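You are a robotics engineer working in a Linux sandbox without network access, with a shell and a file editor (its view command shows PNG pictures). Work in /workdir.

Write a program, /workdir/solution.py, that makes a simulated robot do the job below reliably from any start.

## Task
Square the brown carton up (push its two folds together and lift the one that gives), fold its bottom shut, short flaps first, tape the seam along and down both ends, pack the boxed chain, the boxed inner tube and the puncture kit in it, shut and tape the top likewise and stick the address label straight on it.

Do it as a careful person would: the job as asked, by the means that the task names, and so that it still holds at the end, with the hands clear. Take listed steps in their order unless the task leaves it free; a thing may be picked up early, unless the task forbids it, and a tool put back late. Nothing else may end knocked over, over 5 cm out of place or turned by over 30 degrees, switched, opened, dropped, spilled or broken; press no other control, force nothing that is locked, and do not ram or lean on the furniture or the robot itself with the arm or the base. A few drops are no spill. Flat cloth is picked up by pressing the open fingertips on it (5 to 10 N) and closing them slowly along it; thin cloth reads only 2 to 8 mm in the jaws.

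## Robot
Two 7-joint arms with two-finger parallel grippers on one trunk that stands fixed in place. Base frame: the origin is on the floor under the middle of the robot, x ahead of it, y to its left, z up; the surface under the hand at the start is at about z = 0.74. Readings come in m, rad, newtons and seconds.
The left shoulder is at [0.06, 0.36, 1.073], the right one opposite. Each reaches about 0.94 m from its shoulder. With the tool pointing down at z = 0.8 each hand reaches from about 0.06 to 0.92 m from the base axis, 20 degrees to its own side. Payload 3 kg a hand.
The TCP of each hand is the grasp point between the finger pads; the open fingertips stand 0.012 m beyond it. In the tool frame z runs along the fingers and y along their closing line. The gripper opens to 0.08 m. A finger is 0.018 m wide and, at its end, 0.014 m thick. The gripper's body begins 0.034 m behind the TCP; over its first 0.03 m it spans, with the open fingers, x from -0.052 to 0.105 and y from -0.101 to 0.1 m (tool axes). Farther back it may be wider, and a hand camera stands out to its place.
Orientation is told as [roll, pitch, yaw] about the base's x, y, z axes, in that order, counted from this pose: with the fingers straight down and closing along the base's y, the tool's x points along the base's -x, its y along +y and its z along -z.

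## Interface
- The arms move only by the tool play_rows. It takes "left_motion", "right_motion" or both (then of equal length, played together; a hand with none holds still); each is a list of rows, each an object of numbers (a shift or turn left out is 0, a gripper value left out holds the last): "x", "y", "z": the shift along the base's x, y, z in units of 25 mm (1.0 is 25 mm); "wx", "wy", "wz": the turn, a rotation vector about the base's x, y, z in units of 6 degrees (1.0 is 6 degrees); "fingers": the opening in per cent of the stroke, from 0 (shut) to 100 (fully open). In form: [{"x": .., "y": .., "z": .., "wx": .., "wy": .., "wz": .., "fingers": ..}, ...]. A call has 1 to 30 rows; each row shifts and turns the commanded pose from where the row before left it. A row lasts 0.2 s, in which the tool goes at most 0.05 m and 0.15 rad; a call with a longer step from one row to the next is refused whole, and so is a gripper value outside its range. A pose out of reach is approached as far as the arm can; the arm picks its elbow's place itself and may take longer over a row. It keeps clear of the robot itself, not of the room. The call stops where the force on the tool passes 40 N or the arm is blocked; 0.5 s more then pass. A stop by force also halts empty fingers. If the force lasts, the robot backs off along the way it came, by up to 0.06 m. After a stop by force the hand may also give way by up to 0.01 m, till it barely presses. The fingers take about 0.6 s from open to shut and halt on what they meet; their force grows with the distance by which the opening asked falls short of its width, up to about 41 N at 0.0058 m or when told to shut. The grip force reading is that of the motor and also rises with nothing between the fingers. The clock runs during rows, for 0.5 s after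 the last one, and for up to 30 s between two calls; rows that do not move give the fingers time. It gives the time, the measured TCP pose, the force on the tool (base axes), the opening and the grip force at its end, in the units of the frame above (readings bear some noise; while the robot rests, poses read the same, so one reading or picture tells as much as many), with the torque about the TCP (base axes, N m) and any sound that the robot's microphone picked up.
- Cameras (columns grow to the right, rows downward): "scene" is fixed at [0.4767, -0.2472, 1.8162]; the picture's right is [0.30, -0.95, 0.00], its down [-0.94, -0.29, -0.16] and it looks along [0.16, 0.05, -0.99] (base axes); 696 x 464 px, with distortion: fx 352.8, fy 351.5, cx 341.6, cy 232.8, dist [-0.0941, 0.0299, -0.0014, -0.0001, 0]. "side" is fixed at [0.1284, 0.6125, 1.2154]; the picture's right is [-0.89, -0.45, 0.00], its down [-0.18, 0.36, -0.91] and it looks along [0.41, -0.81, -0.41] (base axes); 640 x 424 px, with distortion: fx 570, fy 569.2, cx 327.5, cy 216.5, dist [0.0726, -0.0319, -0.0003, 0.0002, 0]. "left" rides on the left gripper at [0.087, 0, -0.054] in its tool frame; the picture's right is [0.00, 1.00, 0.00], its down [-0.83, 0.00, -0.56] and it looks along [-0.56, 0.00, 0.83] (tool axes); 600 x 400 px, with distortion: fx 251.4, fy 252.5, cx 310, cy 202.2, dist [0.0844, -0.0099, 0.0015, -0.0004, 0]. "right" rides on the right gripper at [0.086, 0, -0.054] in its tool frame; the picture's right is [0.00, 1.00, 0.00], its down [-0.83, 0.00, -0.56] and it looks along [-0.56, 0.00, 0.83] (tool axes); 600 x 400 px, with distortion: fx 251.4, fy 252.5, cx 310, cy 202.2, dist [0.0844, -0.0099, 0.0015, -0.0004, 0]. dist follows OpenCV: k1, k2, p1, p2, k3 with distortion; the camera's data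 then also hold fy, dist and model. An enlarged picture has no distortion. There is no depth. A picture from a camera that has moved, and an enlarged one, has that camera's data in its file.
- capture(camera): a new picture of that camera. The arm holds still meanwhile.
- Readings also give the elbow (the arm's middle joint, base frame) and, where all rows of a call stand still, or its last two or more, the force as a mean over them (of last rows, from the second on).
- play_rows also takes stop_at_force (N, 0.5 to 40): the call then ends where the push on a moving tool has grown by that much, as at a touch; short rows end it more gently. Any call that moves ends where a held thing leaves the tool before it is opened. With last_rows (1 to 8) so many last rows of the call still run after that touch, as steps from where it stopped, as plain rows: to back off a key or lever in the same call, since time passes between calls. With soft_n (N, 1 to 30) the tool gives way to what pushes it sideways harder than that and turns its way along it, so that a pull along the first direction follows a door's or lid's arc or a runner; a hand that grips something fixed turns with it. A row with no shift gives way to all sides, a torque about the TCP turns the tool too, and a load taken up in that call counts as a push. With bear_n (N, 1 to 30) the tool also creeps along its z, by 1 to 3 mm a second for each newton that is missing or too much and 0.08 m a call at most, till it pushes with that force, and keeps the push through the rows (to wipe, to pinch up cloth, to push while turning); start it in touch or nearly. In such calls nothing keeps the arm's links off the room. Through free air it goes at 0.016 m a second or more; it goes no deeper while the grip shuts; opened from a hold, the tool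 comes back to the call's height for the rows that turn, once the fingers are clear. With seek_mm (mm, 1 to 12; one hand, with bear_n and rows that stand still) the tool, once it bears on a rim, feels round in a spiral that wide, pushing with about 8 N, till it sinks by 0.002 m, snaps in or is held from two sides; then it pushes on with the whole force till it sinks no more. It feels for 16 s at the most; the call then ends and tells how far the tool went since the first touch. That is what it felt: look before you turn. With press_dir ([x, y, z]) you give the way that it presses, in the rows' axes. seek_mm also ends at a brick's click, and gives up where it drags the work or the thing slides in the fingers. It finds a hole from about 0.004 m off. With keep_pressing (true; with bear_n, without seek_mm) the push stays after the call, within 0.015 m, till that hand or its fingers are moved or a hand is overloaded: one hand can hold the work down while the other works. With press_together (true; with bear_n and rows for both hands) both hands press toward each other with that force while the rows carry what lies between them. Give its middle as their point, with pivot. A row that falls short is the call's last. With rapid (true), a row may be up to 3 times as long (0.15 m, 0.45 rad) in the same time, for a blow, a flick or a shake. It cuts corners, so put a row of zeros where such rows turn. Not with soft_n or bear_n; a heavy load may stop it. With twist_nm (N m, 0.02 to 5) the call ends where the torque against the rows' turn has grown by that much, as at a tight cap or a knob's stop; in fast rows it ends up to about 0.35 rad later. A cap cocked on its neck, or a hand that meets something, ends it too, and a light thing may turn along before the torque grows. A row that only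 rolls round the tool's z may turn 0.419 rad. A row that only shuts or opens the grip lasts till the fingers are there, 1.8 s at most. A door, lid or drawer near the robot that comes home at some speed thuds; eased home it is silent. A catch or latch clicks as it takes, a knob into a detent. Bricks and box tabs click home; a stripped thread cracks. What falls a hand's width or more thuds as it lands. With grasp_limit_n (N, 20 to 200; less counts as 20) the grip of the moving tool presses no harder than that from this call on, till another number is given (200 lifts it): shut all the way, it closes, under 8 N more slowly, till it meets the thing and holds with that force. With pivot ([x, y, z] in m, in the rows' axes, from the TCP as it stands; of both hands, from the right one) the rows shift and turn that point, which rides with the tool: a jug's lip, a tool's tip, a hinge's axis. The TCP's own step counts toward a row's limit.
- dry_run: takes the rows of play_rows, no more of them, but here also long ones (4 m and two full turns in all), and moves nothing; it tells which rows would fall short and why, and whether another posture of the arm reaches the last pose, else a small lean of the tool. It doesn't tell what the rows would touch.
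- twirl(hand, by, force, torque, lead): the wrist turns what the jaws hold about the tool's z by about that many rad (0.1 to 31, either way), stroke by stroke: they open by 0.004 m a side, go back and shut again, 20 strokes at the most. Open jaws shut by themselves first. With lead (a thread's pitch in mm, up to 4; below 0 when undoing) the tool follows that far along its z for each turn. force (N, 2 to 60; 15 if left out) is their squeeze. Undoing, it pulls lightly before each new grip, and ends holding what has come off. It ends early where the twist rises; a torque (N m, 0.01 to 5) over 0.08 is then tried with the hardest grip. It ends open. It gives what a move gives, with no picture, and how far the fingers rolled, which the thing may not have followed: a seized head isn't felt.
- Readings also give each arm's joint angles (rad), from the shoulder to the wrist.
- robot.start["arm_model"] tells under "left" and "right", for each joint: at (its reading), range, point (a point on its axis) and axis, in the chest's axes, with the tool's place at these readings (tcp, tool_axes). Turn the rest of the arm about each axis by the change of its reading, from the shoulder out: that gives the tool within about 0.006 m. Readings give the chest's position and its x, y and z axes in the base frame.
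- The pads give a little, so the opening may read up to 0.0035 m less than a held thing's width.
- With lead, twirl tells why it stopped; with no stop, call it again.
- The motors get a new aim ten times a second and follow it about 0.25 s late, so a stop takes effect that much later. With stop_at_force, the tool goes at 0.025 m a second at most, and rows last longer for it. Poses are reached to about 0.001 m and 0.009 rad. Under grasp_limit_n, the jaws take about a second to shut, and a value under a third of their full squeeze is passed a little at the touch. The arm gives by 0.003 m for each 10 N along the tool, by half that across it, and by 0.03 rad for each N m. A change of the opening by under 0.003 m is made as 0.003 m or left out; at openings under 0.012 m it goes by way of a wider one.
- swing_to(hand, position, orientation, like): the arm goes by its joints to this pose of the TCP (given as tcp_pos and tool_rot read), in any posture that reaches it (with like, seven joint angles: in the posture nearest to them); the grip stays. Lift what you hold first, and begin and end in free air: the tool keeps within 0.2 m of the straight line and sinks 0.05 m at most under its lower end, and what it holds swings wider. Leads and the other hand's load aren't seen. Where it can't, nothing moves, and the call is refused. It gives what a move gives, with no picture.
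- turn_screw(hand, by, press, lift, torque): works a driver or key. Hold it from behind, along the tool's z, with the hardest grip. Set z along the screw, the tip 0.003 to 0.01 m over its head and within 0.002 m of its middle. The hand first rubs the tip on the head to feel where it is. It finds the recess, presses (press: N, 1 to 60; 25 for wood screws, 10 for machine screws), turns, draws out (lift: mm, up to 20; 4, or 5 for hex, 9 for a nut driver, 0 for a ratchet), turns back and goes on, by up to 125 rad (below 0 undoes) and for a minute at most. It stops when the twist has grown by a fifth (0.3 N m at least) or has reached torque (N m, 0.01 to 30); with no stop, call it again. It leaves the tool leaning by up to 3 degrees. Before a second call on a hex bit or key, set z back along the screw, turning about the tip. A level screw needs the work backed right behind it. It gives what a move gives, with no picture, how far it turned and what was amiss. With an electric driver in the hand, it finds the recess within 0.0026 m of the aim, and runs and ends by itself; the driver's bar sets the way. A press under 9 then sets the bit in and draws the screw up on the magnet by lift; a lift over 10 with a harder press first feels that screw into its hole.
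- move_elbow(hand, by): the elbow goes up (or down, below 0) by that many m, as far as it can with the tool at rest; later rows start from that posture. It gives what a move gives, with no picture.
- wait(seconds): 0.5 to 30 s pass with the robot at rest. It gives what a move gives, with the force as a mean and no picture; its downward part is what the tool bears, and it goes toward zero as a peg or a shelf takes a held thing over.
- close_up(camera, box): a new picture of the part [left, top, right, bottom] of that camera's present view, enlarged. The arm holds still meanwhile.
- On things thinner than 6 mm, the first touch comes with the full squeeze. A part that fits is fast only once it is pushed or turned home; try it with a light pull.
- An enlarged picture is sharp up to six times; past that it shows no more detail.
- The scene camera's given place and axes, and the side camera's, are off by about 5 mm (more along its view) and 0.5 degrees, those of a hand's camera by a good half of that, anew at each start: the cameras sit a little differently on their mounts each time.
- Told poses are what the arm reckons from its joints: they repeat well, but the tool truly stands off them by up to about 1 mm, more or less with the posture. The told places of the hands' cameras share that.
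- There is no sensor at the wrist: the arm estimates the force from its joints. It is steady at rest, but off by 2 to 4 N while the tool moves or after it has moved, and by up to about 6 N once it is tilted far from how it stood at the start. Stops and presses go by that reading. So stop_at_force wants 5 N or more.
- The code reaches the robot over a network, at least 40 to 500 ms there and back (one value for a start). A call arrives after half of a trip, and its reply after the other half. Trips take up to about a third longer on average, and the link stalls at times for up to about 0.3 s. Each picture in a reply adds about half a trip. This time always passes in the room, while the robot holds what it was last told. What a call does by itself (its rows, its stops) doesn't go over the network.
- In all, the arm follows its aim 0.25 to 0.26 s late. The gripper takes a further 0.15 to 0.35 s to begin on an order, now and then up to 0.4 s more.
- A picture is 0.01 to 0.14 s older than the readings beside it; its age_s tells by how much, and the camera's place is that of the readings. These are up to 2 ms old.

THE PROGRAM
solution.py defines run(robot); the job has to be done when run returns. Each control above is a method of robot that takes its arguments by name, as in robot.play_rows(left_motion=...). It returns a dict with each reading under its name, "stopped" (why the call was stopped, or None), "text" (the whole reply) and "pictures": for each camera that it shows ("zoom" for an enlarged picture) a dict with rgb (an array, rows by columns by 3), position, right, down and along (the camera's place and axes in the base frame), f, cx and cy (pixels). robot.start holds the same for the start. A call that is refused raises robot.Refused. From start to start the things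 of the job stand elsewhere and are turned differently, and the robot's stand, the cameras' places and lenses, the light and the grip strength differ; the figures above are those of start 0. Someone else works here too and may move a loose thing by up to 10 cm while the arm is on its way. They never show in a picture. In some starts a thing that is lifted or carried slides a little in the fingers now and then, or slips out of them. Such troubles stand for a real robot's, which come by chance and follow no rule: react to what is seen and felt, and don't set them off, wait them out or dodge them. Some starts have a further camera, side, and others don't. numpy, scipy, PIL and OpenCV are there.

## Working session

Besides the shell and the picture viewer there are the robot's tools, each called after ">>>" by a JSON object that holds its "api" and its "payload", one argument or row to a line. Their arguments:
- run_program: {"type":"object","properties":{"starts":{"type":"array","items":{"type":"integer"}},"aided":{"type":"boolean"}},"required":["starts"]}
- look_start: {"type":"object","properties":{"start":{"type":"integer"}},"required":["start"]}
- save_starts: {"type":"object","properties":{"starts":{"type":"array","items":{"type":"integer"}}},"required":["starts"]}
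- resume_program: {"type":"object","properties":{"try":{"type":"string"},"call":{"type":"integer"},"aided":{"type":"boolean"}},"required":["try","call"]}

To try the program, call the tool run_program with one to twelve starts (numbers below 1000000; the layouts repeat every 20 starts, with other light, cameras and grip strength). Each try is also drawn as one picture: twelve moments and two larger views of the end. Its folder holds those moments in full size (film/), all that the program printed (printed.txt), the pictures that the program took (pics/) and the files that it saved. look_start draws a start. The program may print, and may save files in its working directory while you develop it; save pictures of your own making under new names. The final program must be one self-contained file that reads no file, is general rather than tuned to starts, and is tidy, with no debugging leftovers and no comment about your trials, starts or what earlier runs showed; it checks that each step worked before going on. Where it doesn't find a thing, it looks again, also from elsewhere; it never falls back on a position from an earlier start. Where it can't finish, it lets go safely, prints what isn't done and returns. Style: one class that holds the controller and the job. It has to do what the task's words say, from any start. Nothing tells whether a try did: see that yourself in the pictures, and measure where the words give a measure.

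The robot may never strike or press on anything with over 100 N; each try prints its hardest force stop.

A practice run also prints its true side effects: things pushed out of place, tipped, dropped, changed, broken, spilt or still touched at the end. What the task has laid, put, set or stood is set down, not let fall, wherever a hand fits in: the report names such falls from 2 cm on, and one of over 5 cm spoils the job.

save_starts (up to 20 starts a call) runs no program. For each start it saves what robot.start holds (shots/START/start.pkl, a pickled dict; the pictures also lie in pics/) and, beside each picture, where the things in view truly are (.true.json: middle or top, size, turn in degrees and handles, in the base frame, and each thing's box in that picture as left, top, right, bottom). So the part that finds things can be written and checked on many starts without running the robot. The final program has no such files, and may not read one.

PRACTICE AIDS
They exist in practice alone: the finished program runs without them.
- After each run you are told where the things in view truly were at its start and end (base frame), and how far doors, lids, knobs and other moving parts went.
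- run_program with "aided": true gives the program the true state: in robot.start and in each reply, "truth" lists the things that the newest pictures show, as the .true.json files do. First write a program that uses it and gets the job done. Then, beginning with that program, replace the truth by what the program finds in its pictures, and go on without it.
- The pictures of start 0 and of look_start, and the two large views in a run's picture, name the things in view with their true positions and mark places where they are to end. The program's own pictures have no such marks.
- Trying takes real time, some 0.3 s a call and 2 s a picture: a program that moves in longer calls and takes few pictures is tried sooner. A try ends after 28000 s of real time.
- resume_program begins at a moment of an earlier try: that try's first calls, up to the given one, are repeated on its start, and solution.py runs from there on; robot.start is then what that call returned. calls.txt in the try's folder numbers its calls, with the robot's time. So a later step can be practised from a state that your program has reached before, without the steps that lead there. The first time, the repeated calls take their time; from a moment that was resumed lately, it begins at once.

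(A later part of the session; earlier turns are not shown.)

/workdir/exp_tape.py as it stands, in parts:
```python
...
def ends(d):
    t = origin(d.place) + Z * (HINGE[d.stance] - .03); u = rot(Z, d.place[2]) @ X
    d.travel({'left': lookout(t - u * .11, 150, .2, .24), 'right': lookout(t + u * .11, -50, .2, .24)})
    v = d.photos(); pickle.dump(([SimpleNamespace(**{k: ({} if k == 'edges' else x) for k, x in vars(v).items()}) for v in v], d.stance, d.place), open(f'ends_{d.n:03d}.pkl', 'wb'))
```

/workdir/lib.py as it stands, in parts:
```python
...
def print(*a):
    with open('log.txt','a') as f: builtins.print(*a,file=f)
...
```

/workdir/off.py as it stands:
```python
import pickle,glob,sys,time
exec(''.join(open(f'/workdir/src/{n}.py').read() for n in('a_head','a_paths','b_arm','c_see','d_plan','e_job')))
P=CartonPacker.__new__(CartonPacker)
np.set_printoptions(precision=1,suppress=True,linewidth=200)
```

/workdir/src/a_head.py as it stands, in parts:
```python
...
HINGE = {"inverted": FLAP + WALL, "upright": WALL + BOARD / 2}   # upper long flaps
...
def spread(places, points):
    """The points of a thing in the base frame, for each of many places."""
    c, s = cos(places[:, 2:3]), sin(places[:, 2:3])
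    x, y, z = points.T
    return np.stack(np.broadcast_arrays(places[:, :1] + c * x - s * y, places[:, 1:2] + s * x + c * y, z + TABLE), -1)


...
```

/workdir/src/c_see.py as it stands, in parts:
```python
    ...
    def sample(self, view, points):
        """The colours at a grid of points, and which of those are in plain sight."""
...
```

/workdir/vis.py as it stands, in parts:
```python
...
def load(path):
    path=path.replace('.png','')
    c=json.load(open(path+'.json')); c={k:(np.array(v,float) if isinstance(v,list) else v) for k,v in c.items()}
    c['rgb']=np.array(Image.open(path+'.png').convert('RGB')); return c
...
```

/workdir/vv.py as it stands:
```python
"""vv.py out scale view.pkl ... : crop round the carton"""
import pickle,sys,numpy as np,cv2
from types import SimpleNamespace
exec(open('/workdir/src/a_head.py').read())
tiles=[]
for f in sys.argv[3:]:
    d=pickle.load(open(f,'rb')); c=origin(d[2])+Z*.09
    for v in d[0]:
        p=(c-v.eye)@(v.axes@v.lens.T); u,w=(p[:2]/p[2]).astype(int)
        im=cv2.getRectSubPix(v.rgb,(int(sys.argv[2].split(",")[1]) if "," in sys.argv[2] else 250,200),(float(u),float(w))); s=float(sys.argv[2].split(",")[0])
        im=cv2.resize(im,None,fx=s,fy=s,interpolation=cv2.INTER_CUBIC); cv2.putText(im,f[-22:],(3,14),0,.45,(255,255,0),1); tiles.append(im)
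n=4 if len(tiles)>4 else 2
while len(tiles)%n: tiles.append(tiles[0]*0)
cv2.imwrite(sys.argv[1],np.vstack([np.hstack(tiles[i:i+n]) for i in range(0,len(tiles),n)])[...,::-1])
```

```bash
cd /workdir && sed -n '/^16[0-6] /p' runs/061_start0/trace.txt | cut -c1-290; echo; sed -n '/^\(25[89]\|26[0-2]\) /p' runs/061_start7/trace.txt | cut -c1-290; echo; grep "fold_short_flaps" runs/061_start13/trace.txt | tail -8 | head -3| cut -c1-290; echo; sed -n '/^\[6\]/,/^\[8\]/p' runs/061_start13/log.txt | cut -c1-170; echo; sed -n '/^\[12\]/,/^\[15\].*retry/p' runs/061_start14/log.txt | grep -v "gun \|lag" | cut -c1-170; sed -n '/^31[78] /p' runs/061_start14/trace.txt | cut -c1-290
```

```text
160 t419 wait splay f bB90 bT-131 bW93 fB90 fT-132 lB90 lW87 rB90 rW87 [('rton', [0.569, -0.051, 0.787], 10.0, 90)]
161 t422 play_rows splay f l p[ 0.569 -0.016  0.879] F[0.4, 0.1, -1.1] g0.0801 q[ 1.12  0.52 -0.52  1.98  0.68  0.64 -1.25] r p[ 0.609 -0.235  0.878] F[-0.2, -0.1, 1.4] g0.0798 q[-0.16  0.35  0.35  2.18  0.15  0.63 -1.7 ] bB90 bT-79 bW93 fB90 fT-79 lT-0 lW87 rB90 rT1 rW87 [('rton', [0.569,
162 t424 play_rows travel watch l p[0.524 0.011 1.08 ] F[0.8, -0.9, -1.5] g0.0801 q[ 1.34 -0.03 -0.72  2.14  0.17  0.78 -0.62] r p[ 0.652 -0.263  1.081] F[-1.0, 0.0, 1.6] g0.0798 q[-0.25  0.22  0.36  1.77  0.19  1.26 -1.96] bT-79 bW93 fB90 fT-79 lT-0 lW87 rT1 rW87 [('rton', [0.569, -0.051,
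163 t425 play_rows travel watch l p[0.524 0.011 1.08 ] F[0.8, -0.8, -1.9] g0.0801 q[ 1.34 -0.03 -0.72  2.14  0.17  0.78 -0.62] r p[ 0.652 -0.263  1.081] F[-1.0, 0.0, 1.8] g0.0798 q[-0.25  0.22  0.36  1.77  0.19  1.26 -1.96] bT-79 bW93 fB90 fT-79 lT-0 lW87 rT1 rW87 [('rton', [0.569, -0.051,
164 t0 capture watch find_carton bT-79 bW93 fB90 fT-79 lT-0 lW87 rT1 rW87 [('rton', [0.569, -0.051, 0.787], 10.0, 90)]
165 t0 capture watch find_carton bT-79 bW93 fB90 fT-79 lT-0 lW87 rT1 rW87 [('rton', [0.569, -0.051, 0.787], 10.0, 90)]
166 t458 play_rows travel pinch_and_carry l p[ 0.471 -0.095  0.951] F[1.2, 0.1, -1.2] g0.0399 q[ 1.4   0.39 -0.6   1.95  0.29  0.88 -0.74] r p[ 0.705 -0.15   0.946] F[-1.4, -0.3, 1.8] g0.0399 q[ 0.07  0.54  0.29  1.66 -0.17  0.98 -1.34] bB90 bT-79 bW93 fT-79 lB90 lT-0 lW87 rB90 rT1 rW87 [(

258 t635 play_rows travel watch l p[ 0.547 -0.119  1.08 ] F[0.5, 1.1, -0.7] g0.0801 q[ 0.97  0.28 -0.23  1.75  0.22  0.87 -0.5 ] r p[ 0.676 -0.393  1.081] F[-1.1, 0.2, -0.8] g0.0799 q[-0.14  0.3   0.01  1.63  0.23  1.37 -2.2 ] bT-80 bW92 fB90 fT-78 lB90 lT0 lW88 rB90 rT0 rW88 [('rton', [0.
259 t636 play_rows travel watch l p[ 0.547 -0.119  1.08 ] F[-0.6, 2.3, -0.3] g0.0801 q[ 0.97  0.28 -0.23  1.76  0.22  0.87 -0.5 ] r p[ 0.676 -0.394  1.081] F[-0.2, 1.0, 0.3] g0.0799 q[-0.14  0.29  0.01  1.63  0.23  1.37 -2.2 ] bT-80 bW92 fB90 fT-78 lB90 lT0 lW88 rB90 rT0 rW88 [('rton', [0.
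260 t0 capture watch find_carton bT-80 bW92 fB90 fT-78 lB90 lT0 lW88 rB90 rT0 rW88 [('rton', [0.622, -0.18, 0.787], -10.0, 90)]
261 t0 capture watch find_carton bT-80 bW92 fB90 fT-78 lB90 lT0 lW88 rB90 rT0 rW88 [('rton', [0.622, -0.18, 0.787], -10.0, 90)]
262 t641 play_rows travel fold_short_flaps l p[ 0.439 -0.219  0.958] F[-0.1, 0.4, -1.2] g0.0801 q[ 1.1   0.51 -0.11  1.67 -0.02  0.88 -0.7 ] r p[ 0.79  -0.288  0.953] F[-1.2, -1.3, 0.9] g0.0799 q[ 0.13  0.78 -0.06  1.2   0.07  1.27 -1.32] bT-80 bW92 fT-78 lB90 lT0 lW88 rB90 rT0 rW88 [('rto

57 t137 play_rows fold_short_flaps f l p[ 0.484 -0.143  0.878] F[-0.9, -4.4, 5.5] g0.08 q[ 0.56  0.56  0.32  1.86 -0.16  0.66  0.95] r p[ 0.486 -0.407  0.878] F[1.7, 3.8, 4.7] g0.08 q[-0.5   0.03  0.38  2.62  0.2   0.51 -0.31] bB0 bW91 fB0 fT0 lB149 lT0 lW89 rB153 rT0 rW89 [('rton', [0.409
58 t146 wait fold_short_flaps f bB0 bW91 fB0 fT0 lB149 lT0 lW89 rB153 rT0 rW89 [('rton', [0.409, -0.273, 0.861], -90.0, 90)]
59 t149 play_rows fold_short_flaps f l p[ 0.484 -0.132  0.929] F[-1.6, -1.9, 0.7] g0.08 q[ 0.53  0.45  0.35  1.88 -0.12  0.76  0.92] r p[ 0.486 -0.419  0.929] F[1.1, 0.7, -0.3] g0.08 q[-0.51 -0.11  0.35  2.6   0.23  0.67 -0.34] bB0 bW91 fB0 fT0 lB90 lT0 lW89 rB93 rT0 rW89 [('rton', [0.409,

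[6] turn it onto its end call 132 t332 real 431
   room 0.74 
   see[143] on end r0.018 (0.621,-0.137,4.6) [90 90 90 90  0] q0.15 dguess [-3  0  2] | err [-13.4   1.9   4.6] true [nan nan nan nan -3.] BAD 2s
      former inverted (0.601,-0.139,2.7) q0.26
   see[143] on end r0.13 (0.621,-0.137,4.6) [90 90 90 90  0] q0.15 dguess [-3  0  2] | err [-13.3   1.9   4.6] true [nan nan nan nan -3.] BAD 2s
      former inverted (0.599,-0.139,2.4) q0.27
   FAIL the carton did not turn ['f:1719', 'turn_onto_end:1429', 'tumble:1195']
   see[150] inverted r0.018 (0.597,-0.139,2.4) [90 90 90 90 -3] q0.26 dguess [-1  0  0] | err [ 0.4 -0.1  0.4] true [92. 90. 90. 90. -3.] 2s
[6] turn it onto its end call 150 t376 real 477 retry
   room 0.36 
   see[161] on end r0.018 (0.598,-0.137,1.8) [90 90 90 90  0] q0.32 dguess [ 1  2 -1] | err [ 0.6  2.  -0.1] true [nan nan nan nan -3.] 11s
      former inverted (0.576,-0.149,0.9) q0.15
[7] turn it upright call 161 t401 real 517
   see[172] upright r0.018 (0.639,-0.138,2.5) [0 0 0 0 0] q0.27 dguess [11 -2  1] | err [-0.6 -0.4  0.5] true [ 0.  1.  1.  1. -3.] 17s
      former on end (0.617,-0.134,9.1) q0.16
   see[172] upright r0.13 (0.640,-0.138,3.0) [0 0 0 0 0] q0.28 dguess [12 -2  1] | err [ 0.1 -0.4  1. ] true [ 0.  1.  1.  1. -3.] 11s
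      former on end (0.501,-0.021,23.4) q0.19
[8] open the top call 172 t429 real 581

[12] fold the short top flaps call 245 t632 real 865
   room 0.58 
   see[254] upright r0.018 (0.596,-0.153,-1.6) [ 82  74 -78 -78   0] q0.34 dguess [-1  0  0] | err [-3.   0.3  0.4] true [ 80.  78. -78. -79.  -3.] 6s
[13] fold the long top flaps call 254 t660 real 896
   room 0.61 
   ~moved boxed chain [0.6, -0.152, 0.801] y-91.0 -> [0.6, -0.168, 0.801] y-90.0 t0 call 257
   ~moved boxed inner tube [0.6, -0.151, 0.766] y-91.0 -> [0.6, -0.167, 0.766] y-91.0 t0 call 257
   ~moved puncture kit [0.529, -0.152, 0.759] y87.0 -> [0.529, -0.168, 0.759] y87.0 t0 call 257
   see[267] upright r0.018 (0.599,-0.165,-1.3) [88 88 36 36  0] q0.34 dguess [  3 -12   0] | err [ 0.2 -0.4 -0.3] true [87. 87. 37. 36. -1.] 6s
   see[267] upright r0.13 (0.599,-0.165,-1.3) [88 88 36 36  0] q0.34 dguess [  3 -12   0] | err [-0.1 -0.4 -0.3] true [87. 87. 37. 36. -1.] 7s
[14] tape the top call 267 t703 real 950
   room 0.34 
   swing 273 right -> [-0.5 -0.1  0.3  2.4  0.   0.9  1.5]
   sag [0.8 0.6] true 90 grip 27.6
   swing 307 left -> [ 0.   0.1  0.7  2.   0.1  0.8 -0.5]
   swing 309 right -> [-0.2  0.2  0.2  1.7  0.2  1.3 -2. ]
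   see[312] upright r0.018 (0.600,-0.166,-1.0) [90 90 90 90  0] q0.26 dguess [ 1 -1  0] | err [-0.4 -0.6 -0. ] true [90. 90. 90. 90. -1.] 2s
      former upright (0.600,-0.165,-0.8) q0.25
   tape True seam 0.63 [0.74 0.73 0.69 0.7  0.68 0.7 ]
[15] stick the label on call 316 t828 real 1091
   plan (0.600,-0.166,-1.0) -> (0.530,-0.106,-4.0) [1.] 6s
   stop call 318 travel: stopped in row 5 (right hand): the force on the tool passed its limit at 40 N (the readings are from after the stop); the commande
   FAIL stopped in row 5 (right hand): the force on the tool passed its limit at 40 N (the reading ['f:1719', 'stick_label:1529', 'lay_label:1501', 'make_room:1704', 'mak
   swing 322 left -> [-0.1 -0.7 -0.   2.7 -0.   1.2 -1.1]
   see[327] upright r0.018 (0.598,-0.165,-2.2) [90 90 90 90  0] q0.28 dguess [-1  1 -1] | err [-1.7  0.1 -1.2] true [90. 90. 90. 90. -1.] 1s
[15] stick the label on call 327 t860 real 1117 retry
317 t837 play_rows travel clamp_and_carry l p[ 0.603 -0.053  0.96 ] F[-1.1, 0.5, -0.6] g0.0562 q[-0.34  0.78  1.03  1.83 -0.04  0.7  -1.03] r p[ 0.598 -0.28   0.96 ] F[-1.5, 1.4, 0.2] g0.0558 q[-0.31  0.24  0.3   2.1   0.62  1.07 -1.89] bB90 bT90 bW91 fB90 fT90 lB90 lT90 lW89 rT90 rW89 [('
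318 t839 play_rows travel clamp_and_carry l p[ 0.602 -0.053  0.812] F[-1.4, -0.5, -0.5] g0.0562 q[-0.21  1.02  0.85  1.79 -0.13  0.5  -1.11] r p[ 0.598 -0.28   0.812] F[-1.2, 0.0, 0.4] g0.0558 q[-0.29  0.54  0.3   2.09  0.65  0.8  -2.04] bB90 bT90 bW91 fB90 fT90 lB90 lT90 rB90 rT90 rW89 [(
```

```bash
cd /workdir && sed -n '/^\[14\]/,/^\[15\]/p' runs/061_start2/log.txt | grep "gun \|tape " | grep -v "\[1[45][0-9]  *[34][0-9]\]" | cut -c1-110; python3 vv.py v/a.png 1.3,240 runs/061_start2/ends_*.pkl runs/061_start13/view_143.pkl 2>&1 | tail -1; ls runs/061_start2/ runs/061_start1 | grep "ends\|view_3" | tr '\n' ' '
```

```text
[14] tape the top call 266 t720 real 907
   rec[272] tape gun (0.541,-0.532,-71.5) q0.56 err [ 0.7 -0.9 -0.5]
   gun 280 [144 -39] p-0 tw0 F[ 2. -3.] L10 
   gun 281 [130 -39] p-2 tw0 F[ 6. -1.] L10 
   gun 282 [125  -2] p2 tw11 F[ 7. -5.] L10 rip, rip
   gun 283 [103  12] p0 tw0 F[ 2. -2.] L10 
   gun 284 [ 0 11] p0 tw0 F[4. 6.] L8 snap
   gun 288 [-105   13] p-60 tw1 F[1. 4.] L9 rip, rip, rip
   gun 289 [-136   -6] p-66 tw0 F[ 2. -2.] L10 
   gun 290 [-121  -30] p-70 tw-5 F[-4. -2.] L10 rip
   gun 291 [-119  -34] p-46 tw-6 F[-3. -3.] L10 
   gun 292 [-120  -34] p-40 tw-6 F[-3. -2.] L10 snap
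   gun 293 [-194   39] p-22 tw-4 F[ 1. -5.] L9 
   tape False seam 0.01 [0.83 0.79 0.72 0.69 0.69 0.71]
   FAIL the tape does not cover the seam and both ends ['f:1719', 'tape:1400']
[14] tape the top call 319 t852 real 1056 retry
   rec[325] tape gun (0.539,-0.526,-71.9) q0.56 err [ 0.3  0.5 -0.9]
   gun 333 [144 -41] p0 tw0 F[ 2. -2.] L11 
   gun 334 [129 -41] p-1 tw0 F[ 6. -3.] L11 rip
   gun 335 [127  -5] p1 tw14 F[ 8. -6.] L11 rip
   gun 336 [105  11] p-0 tw0 F[2. 5.] L11 rip
   gun 337 [ 0 11] p0 tw0 F[3. 8.] L10 rip
   gun 341 [-105   12] p-60 tw1 F[2. 3.] L13 snap
   gun 342 [-136   -8] p-66 tw0 F[ 1. -2.] L14 rip
   gun 343 [-121  -32] p-70 tw-6 F[-5. -2.] L14 rip
   gun 344 [-121  -36] p-45 tw-7 F[-3. -3.] L13 
   gun 345 [-122  -37] p-39 tw-7 F[-3. -4.] L14 snap
   gun 346 [-179   38] p-25 tw0 F[ 2. -3.] L13 
   tape False seam 0.00 [0.88 0.79 0.75 0.7  0.65 0.68]
   FAIL the tape does not cover the seam and both ends ['f:1719', 'tape:1400']
[14] tape the top call 372 t982 real 1202 retry retry
   rec[378] tape gun (0.542,-0.531,-71.7) q0.56 err [-0.   0.  -0.7]
   gun 386 [144 -42] p-0 tw-0 F[ 2. -2.] L9 
   gun 387 [129 -42] p-2 tw0 F[ 6. -4.] L8 
   gun 388 [130  -7] p-0 tw16 F[ 8. -4.] L8 rip, rip
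   gun 389 [106  12] p-0 tw0 F[4. 7.] L8 rip
   gun 390 [ 2 11] p-0 tw0 F[4. 6.] L7 rip, rip
   gun 394 [-103   13] p-60 tw1 F[3. 2.] L9 rip, rip, rip
   gun 395 [-135   -7] p-66 tw0 F[ 1. -3.] L11 
   gun 396 [-120  -31] p-70 tw-7 F[-4. -2.] L9 rip
   gun 397 [-118  -35] p-46 tw-8 F[-2. -4.] L10 
   gun 398 [-120  -36] p-40 tw-8 F[-2. -3.] L9 snap
   gun 399 [-178   38] p-25 tw0 F[ 2. -3.] L9 
   tape True seam 0.65 [0.82 0.75 0.77 0.71 0.69 0.71]
ends_149.pkl view_335.pkl view_342.pkl view_385.pkl view_392.pkl ends_124.pkl ends_312.pkl ends_365.pkl ends_418.pkl view_308.pkl view_319.pkl view_361.pkl view_372.pkl 
```

```bash
cd /workdir && cat > vt.py <<'E'
"""vt.py out ends.pkl... : rectified top of the carton (far end right)"""
exec(open('/workdir/off.py').read())
rows=[]
for f in sys.argv[2:]:
    views,stance,place=pickle.load(open(f,'rb')); top=HINGE[stance]+.002
    x,y=np.meshgrid(np.arange(-.13,.13,.0007),np.arange(.07,-.07,-.0007)); pts=np.dstack([x,y,x*0+top])
    t=[]
    for v in views[:3]:
        rgb,seen=P.sample(v,spread(place[None],pts.reshape(-1,3)).reshape(pts.shape)); rgb=rgb.copy(); cv2.putText(rgb,f[-24:],(3,14),0,.45,(255,255,0),1); t.append(rgb)
    rows.append(np.hstack(t))
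cv2.imwrite(sys.argv[1],np.vstack(rows)[...,::-1])
E
python3 vt.py v/a.png runs/061_start2/ends_{312,365,418}.pkl; grep "lag\|sag" runs/061_start2/log.txt | tail -13; sed -n '/^\(28[2-8]\|33[5-9]\|34[01]\|38[89]\|39[0-4]\) /p' runs/061_start2/trace.txt | grep " r p" | sed 's/q\[.*\] b.*\[(/ [(/' | cut -c1-200
```

```text
   lag [ 1.7 -1.5  1.6] [1.4, -2.7, -1.8]
   sag [-1.3  1.3] true 90 grip 22.7
   lag [ 4.6 -2.1  0.9] [5.9, -2.3, -1.5]
   lag [-1.7 -1.3  0.5] [1.6, -2.8, -1.8]
   lag [-0.3 -2.1  0.7] [1.5, -2.1, -2.5]
   sag [-0.6  1.1] true 90 grip 22.9
   lag [ 4.2 -1.3  0.3] [5.8, -2.7, -2.8]
   lag [ 0.3 -1.4  3.5] [1.4, -3.2, 5.2]
   lag [-0.5 -1.5 -0.4] [0.8, -2.1, -1.7]
   sag [-0.5  0.8] true 90 grip 23.1
   lag [ 5.6 -1.3  0.8] [5.4, -3.4, -4.0]
   lag [ 1.2 -1.1  5.4] [3.6, -3.1, 7.3]
   lag [-0.2 -2.2  0.5] [0.8, -1.7, -3.3]
282 t763 play_rows tape f r p[ 0.765 -0.187  1.004] F[6.6, -2.4, -4.8] g0.0261  [('rton', [0.614, -0.093, 0.787], -6.0, 90), (' gun', [0.783, -0.189, 0.973], 83.0, 96)]
283 t767 play_rows tape f r p[ 0.738 -0.184  1.021] F[1.6, -2.8, -1.8] g0.0221  [('rton', [0.614, -0.093, 0.787], -6.0, 90), (' gun', [0.756, -0.184, 0.989], 86.0, 96)]
284 t771 play_rows tape f r p[ 0.636 -0.173  1.02 ] F[3.5, -2.2, 5.9] g0.0221  [('rton', [0.614, -0.093, 0.787], -6.0, 90), (' gun', [0.654, -0.174, 0.988], 87.0, 96)]
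288 t785 play_rows tape f r p[ 0.366 -0.144  0.96 ] F[0.9, -1.8, 4.3] g0.0224  [('rton', [0.614, -0.093, 0.787], -6.0, 90), (' gun', [0.403, -0.147, 0.96], 0.0, 93)]
335 t893 play_rows tape f r p[ 0.765 -0.186  1.004] F[7.4, -2.9, -5.6] g0.0271  [('rton', [0.614, -0.093, 0.787], -6.0, 90), (' gun', [0.782, -0.187, 0.971], 79.0, 95)]
336 t897 play_rows tape f r p[ 0.74  -0.182  1.025] F[1.4, -3.2, 5.2] g0.0221  [('rton', [0.614, -0.093, 0.787], -6.0, 90), (' gun', [0.758, -0.183, 0.988], 85.0, 95)]
337 t900 play_rows tape f r p[ 0.636 -0.17   1.024] F[3.2, -0.6, 8.2] g0.0221  [('rton', [0.614, -0.093, 0.787], -6.0, 90), (' gun', [0.654, -0.171, 0.988], 88.0, 95)]
341 t915 play_rows tape f r p[ 0.364 -0.14   0.961] F[1.4, -1.8, 3.4] g0.0224  [('rton', [0.614, -0.093, 0.787], -6.0, 90), (' gun', [0.404, -0.143, 0.959], -1.0, 93)]
388 t1025 play_rows tape f r p[ 0.766 -0.185  1.005] F[7.3, -2.6, -4.4] g0.0281  [('rton', [0.615, -0.093, 0.787], -6.0, 90), (' gun', [0.784, -0.189, 0.97], 83.0, 93)]
389 t1030 play_rows tape f r p[ 0.742 -0.181  1.027] F[3.6, -3.1, 7.3] g0.0221  [('rton', [0.615, -0.093, 0.787], -6.0, 90), (' gun', [0.759, -0.185, 0.989], 81.0, 93)]
390 t1033 play_rows tape f r p[ 0.639 -0.17   1.027] F[3.6, -2.7, 6.3] g0.0221  [('rton', [0.615, -0.093, 0.787], -6.0, 90), (' gun', [0.656, -0.173, 0.988], 83.0, 93)]
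394 t1049 play_rows tape f r p[ 0.363 -0.143  0.964] F[2.5, -1.1, 1.8] g0.0224  [('rton', [0.615, -0.093, 0.787], -6.0, 90), (' gun', [0.406, -0.149, 0.96], -3.0, 91)]
```

View /workdir/v/a.png

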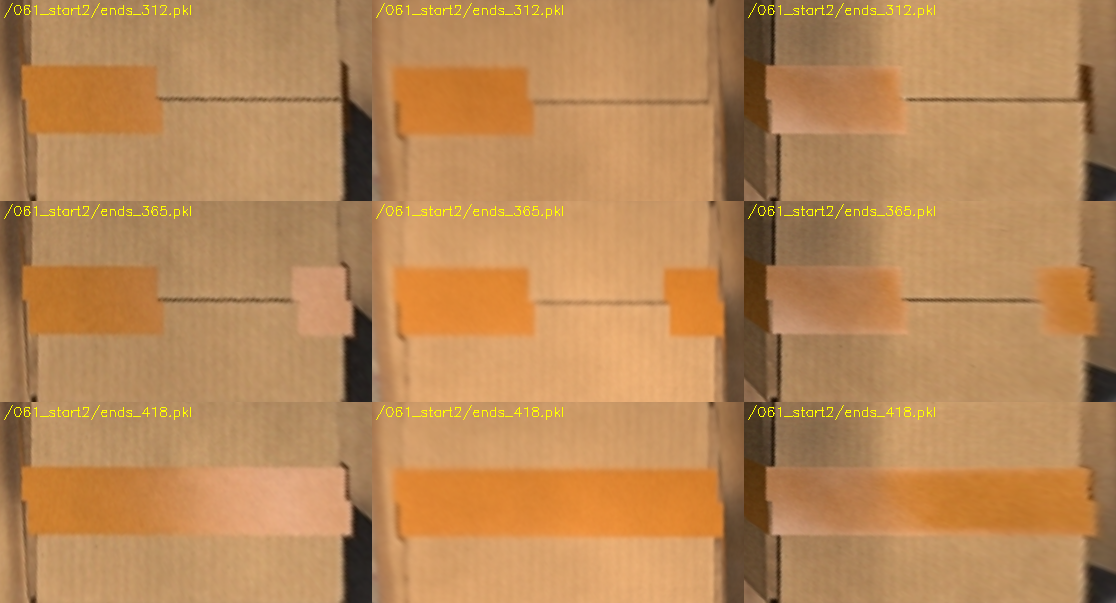

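```bash
cd /workdir && cat > tilt.py <<'E'
import re,glob,sys
for d in sorted(glob.glob(f'runs/{sys.argv[1]}_*')):
    log=open(d+'/log.txt').read(); grips=re.findall(r'sag \[(.*?)\] true (\d+) grip ([\d.]+)',log); seq=[];k=0
    for l in open(d+'/trace.txt'):
        w=l.split()
        m=re.search(r"\(' gun', \[.*?\], (-?[\d.]+), (\d+)\)",l)
        if w[2]=='play_rows' and w[3] in('tape','feel_far_wall','round_near_edge') and ' r p' in l and m: seq.append(m[2])
        elif w[3]=='put_down' and seq:
            print(d[5:],grips[k] if k<len(grips) else '',' '.join(seq)); seq=[];k+=1
E
python3 tilt.py 061
```

```text
061_start0 ('0.7 1. ', '90', '28.0') 89 89 89 89 89 90 90 90 89 89 89
061_start1 ('0.9 0.4', '90', '28.6') 89 89 89 89 89 90 90 90 90 89 89
061_start1 ('-0.7  0.7', '90', '27.8') 91 91 91 91 91 90 90 90 90 90 91
061_start1 ('0.  0.5', '90', '28.0') 90 90 90 90 90 90 90 90 90 90 90
061_start1 ('0.5 0.5', '90', '28.5') 90 90 90 90 90 90 90 90 90 90 90
061_start10 ('0.9 0.5', '91', '20.9') 90 90 90 91 90 90 90 90 90 90 90
061_start10 ('0.5 0.6', '90', '20.7') 90 90 93 92 93 90 91 91 91 91 91
061_start12 ('-0.6  0.4', '90', '30.5') 90 90 90 90 90 90 90 90 90 90 90
061_start12 ('1.4 0.4', '90', '30.4') 89 89 89 89 89 90 90 90 89 89 89
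061_start13 ('0. 1.', '90', '22.0') 90 90 92 93 93 91 91 91 92 91 92
061_start13 ('-1.5  1. ', '90', '22.0') 92 92 92 92 92 90 91 90 91 91 91
061_start14 ('0.5 0.6', '90', '27.7') 89 89 89 89 89 90 90 90 89 89 89
061_start14 ('0.8 0.6', '90', '27.6') 89 89 90 90 90 90 90 90 90 90 90
061_start2 ('0.1 0.6', '90', '23.3') 90 90 90 91 90 90 90 90 90 89 90
061_start2 ('-1.3  1.3', '90', '22.7') 92 92 96 96 96 93 92 91 93 94 94
061_start2 ('-0.6  1.1', '90', '22.9') 91 91 95 95 95 93 92 91 92 92 93
061_start2 ('-0.5  0.8', '90', '23.1') 91 91 93 93 93 91 91 91 91 91 92
061_start6 ('-0.9  1. ', '90', '21.3') 91 91 91 92 92 90 91 91 90 90 90
061_start6 ('1.1 0.8', '90', '20.9') 89 89 91 91 91 90 90 90 91 91 91
061_start7 ('-2.3  1. ', '90', '23.8') 92 92 93 93 93 91 91 91 91 91 92
061_start9 ('-0.8  0.3', '90', '33.1') 91 91 90 90 90 90 90 90 90 90 90
061_start9 ('-0.9  0.4', '90', '32.9') 91 91 92 92 92 91 91 91 91 91 91 90 90 91 91 91 91 91 90 91 91 91
```

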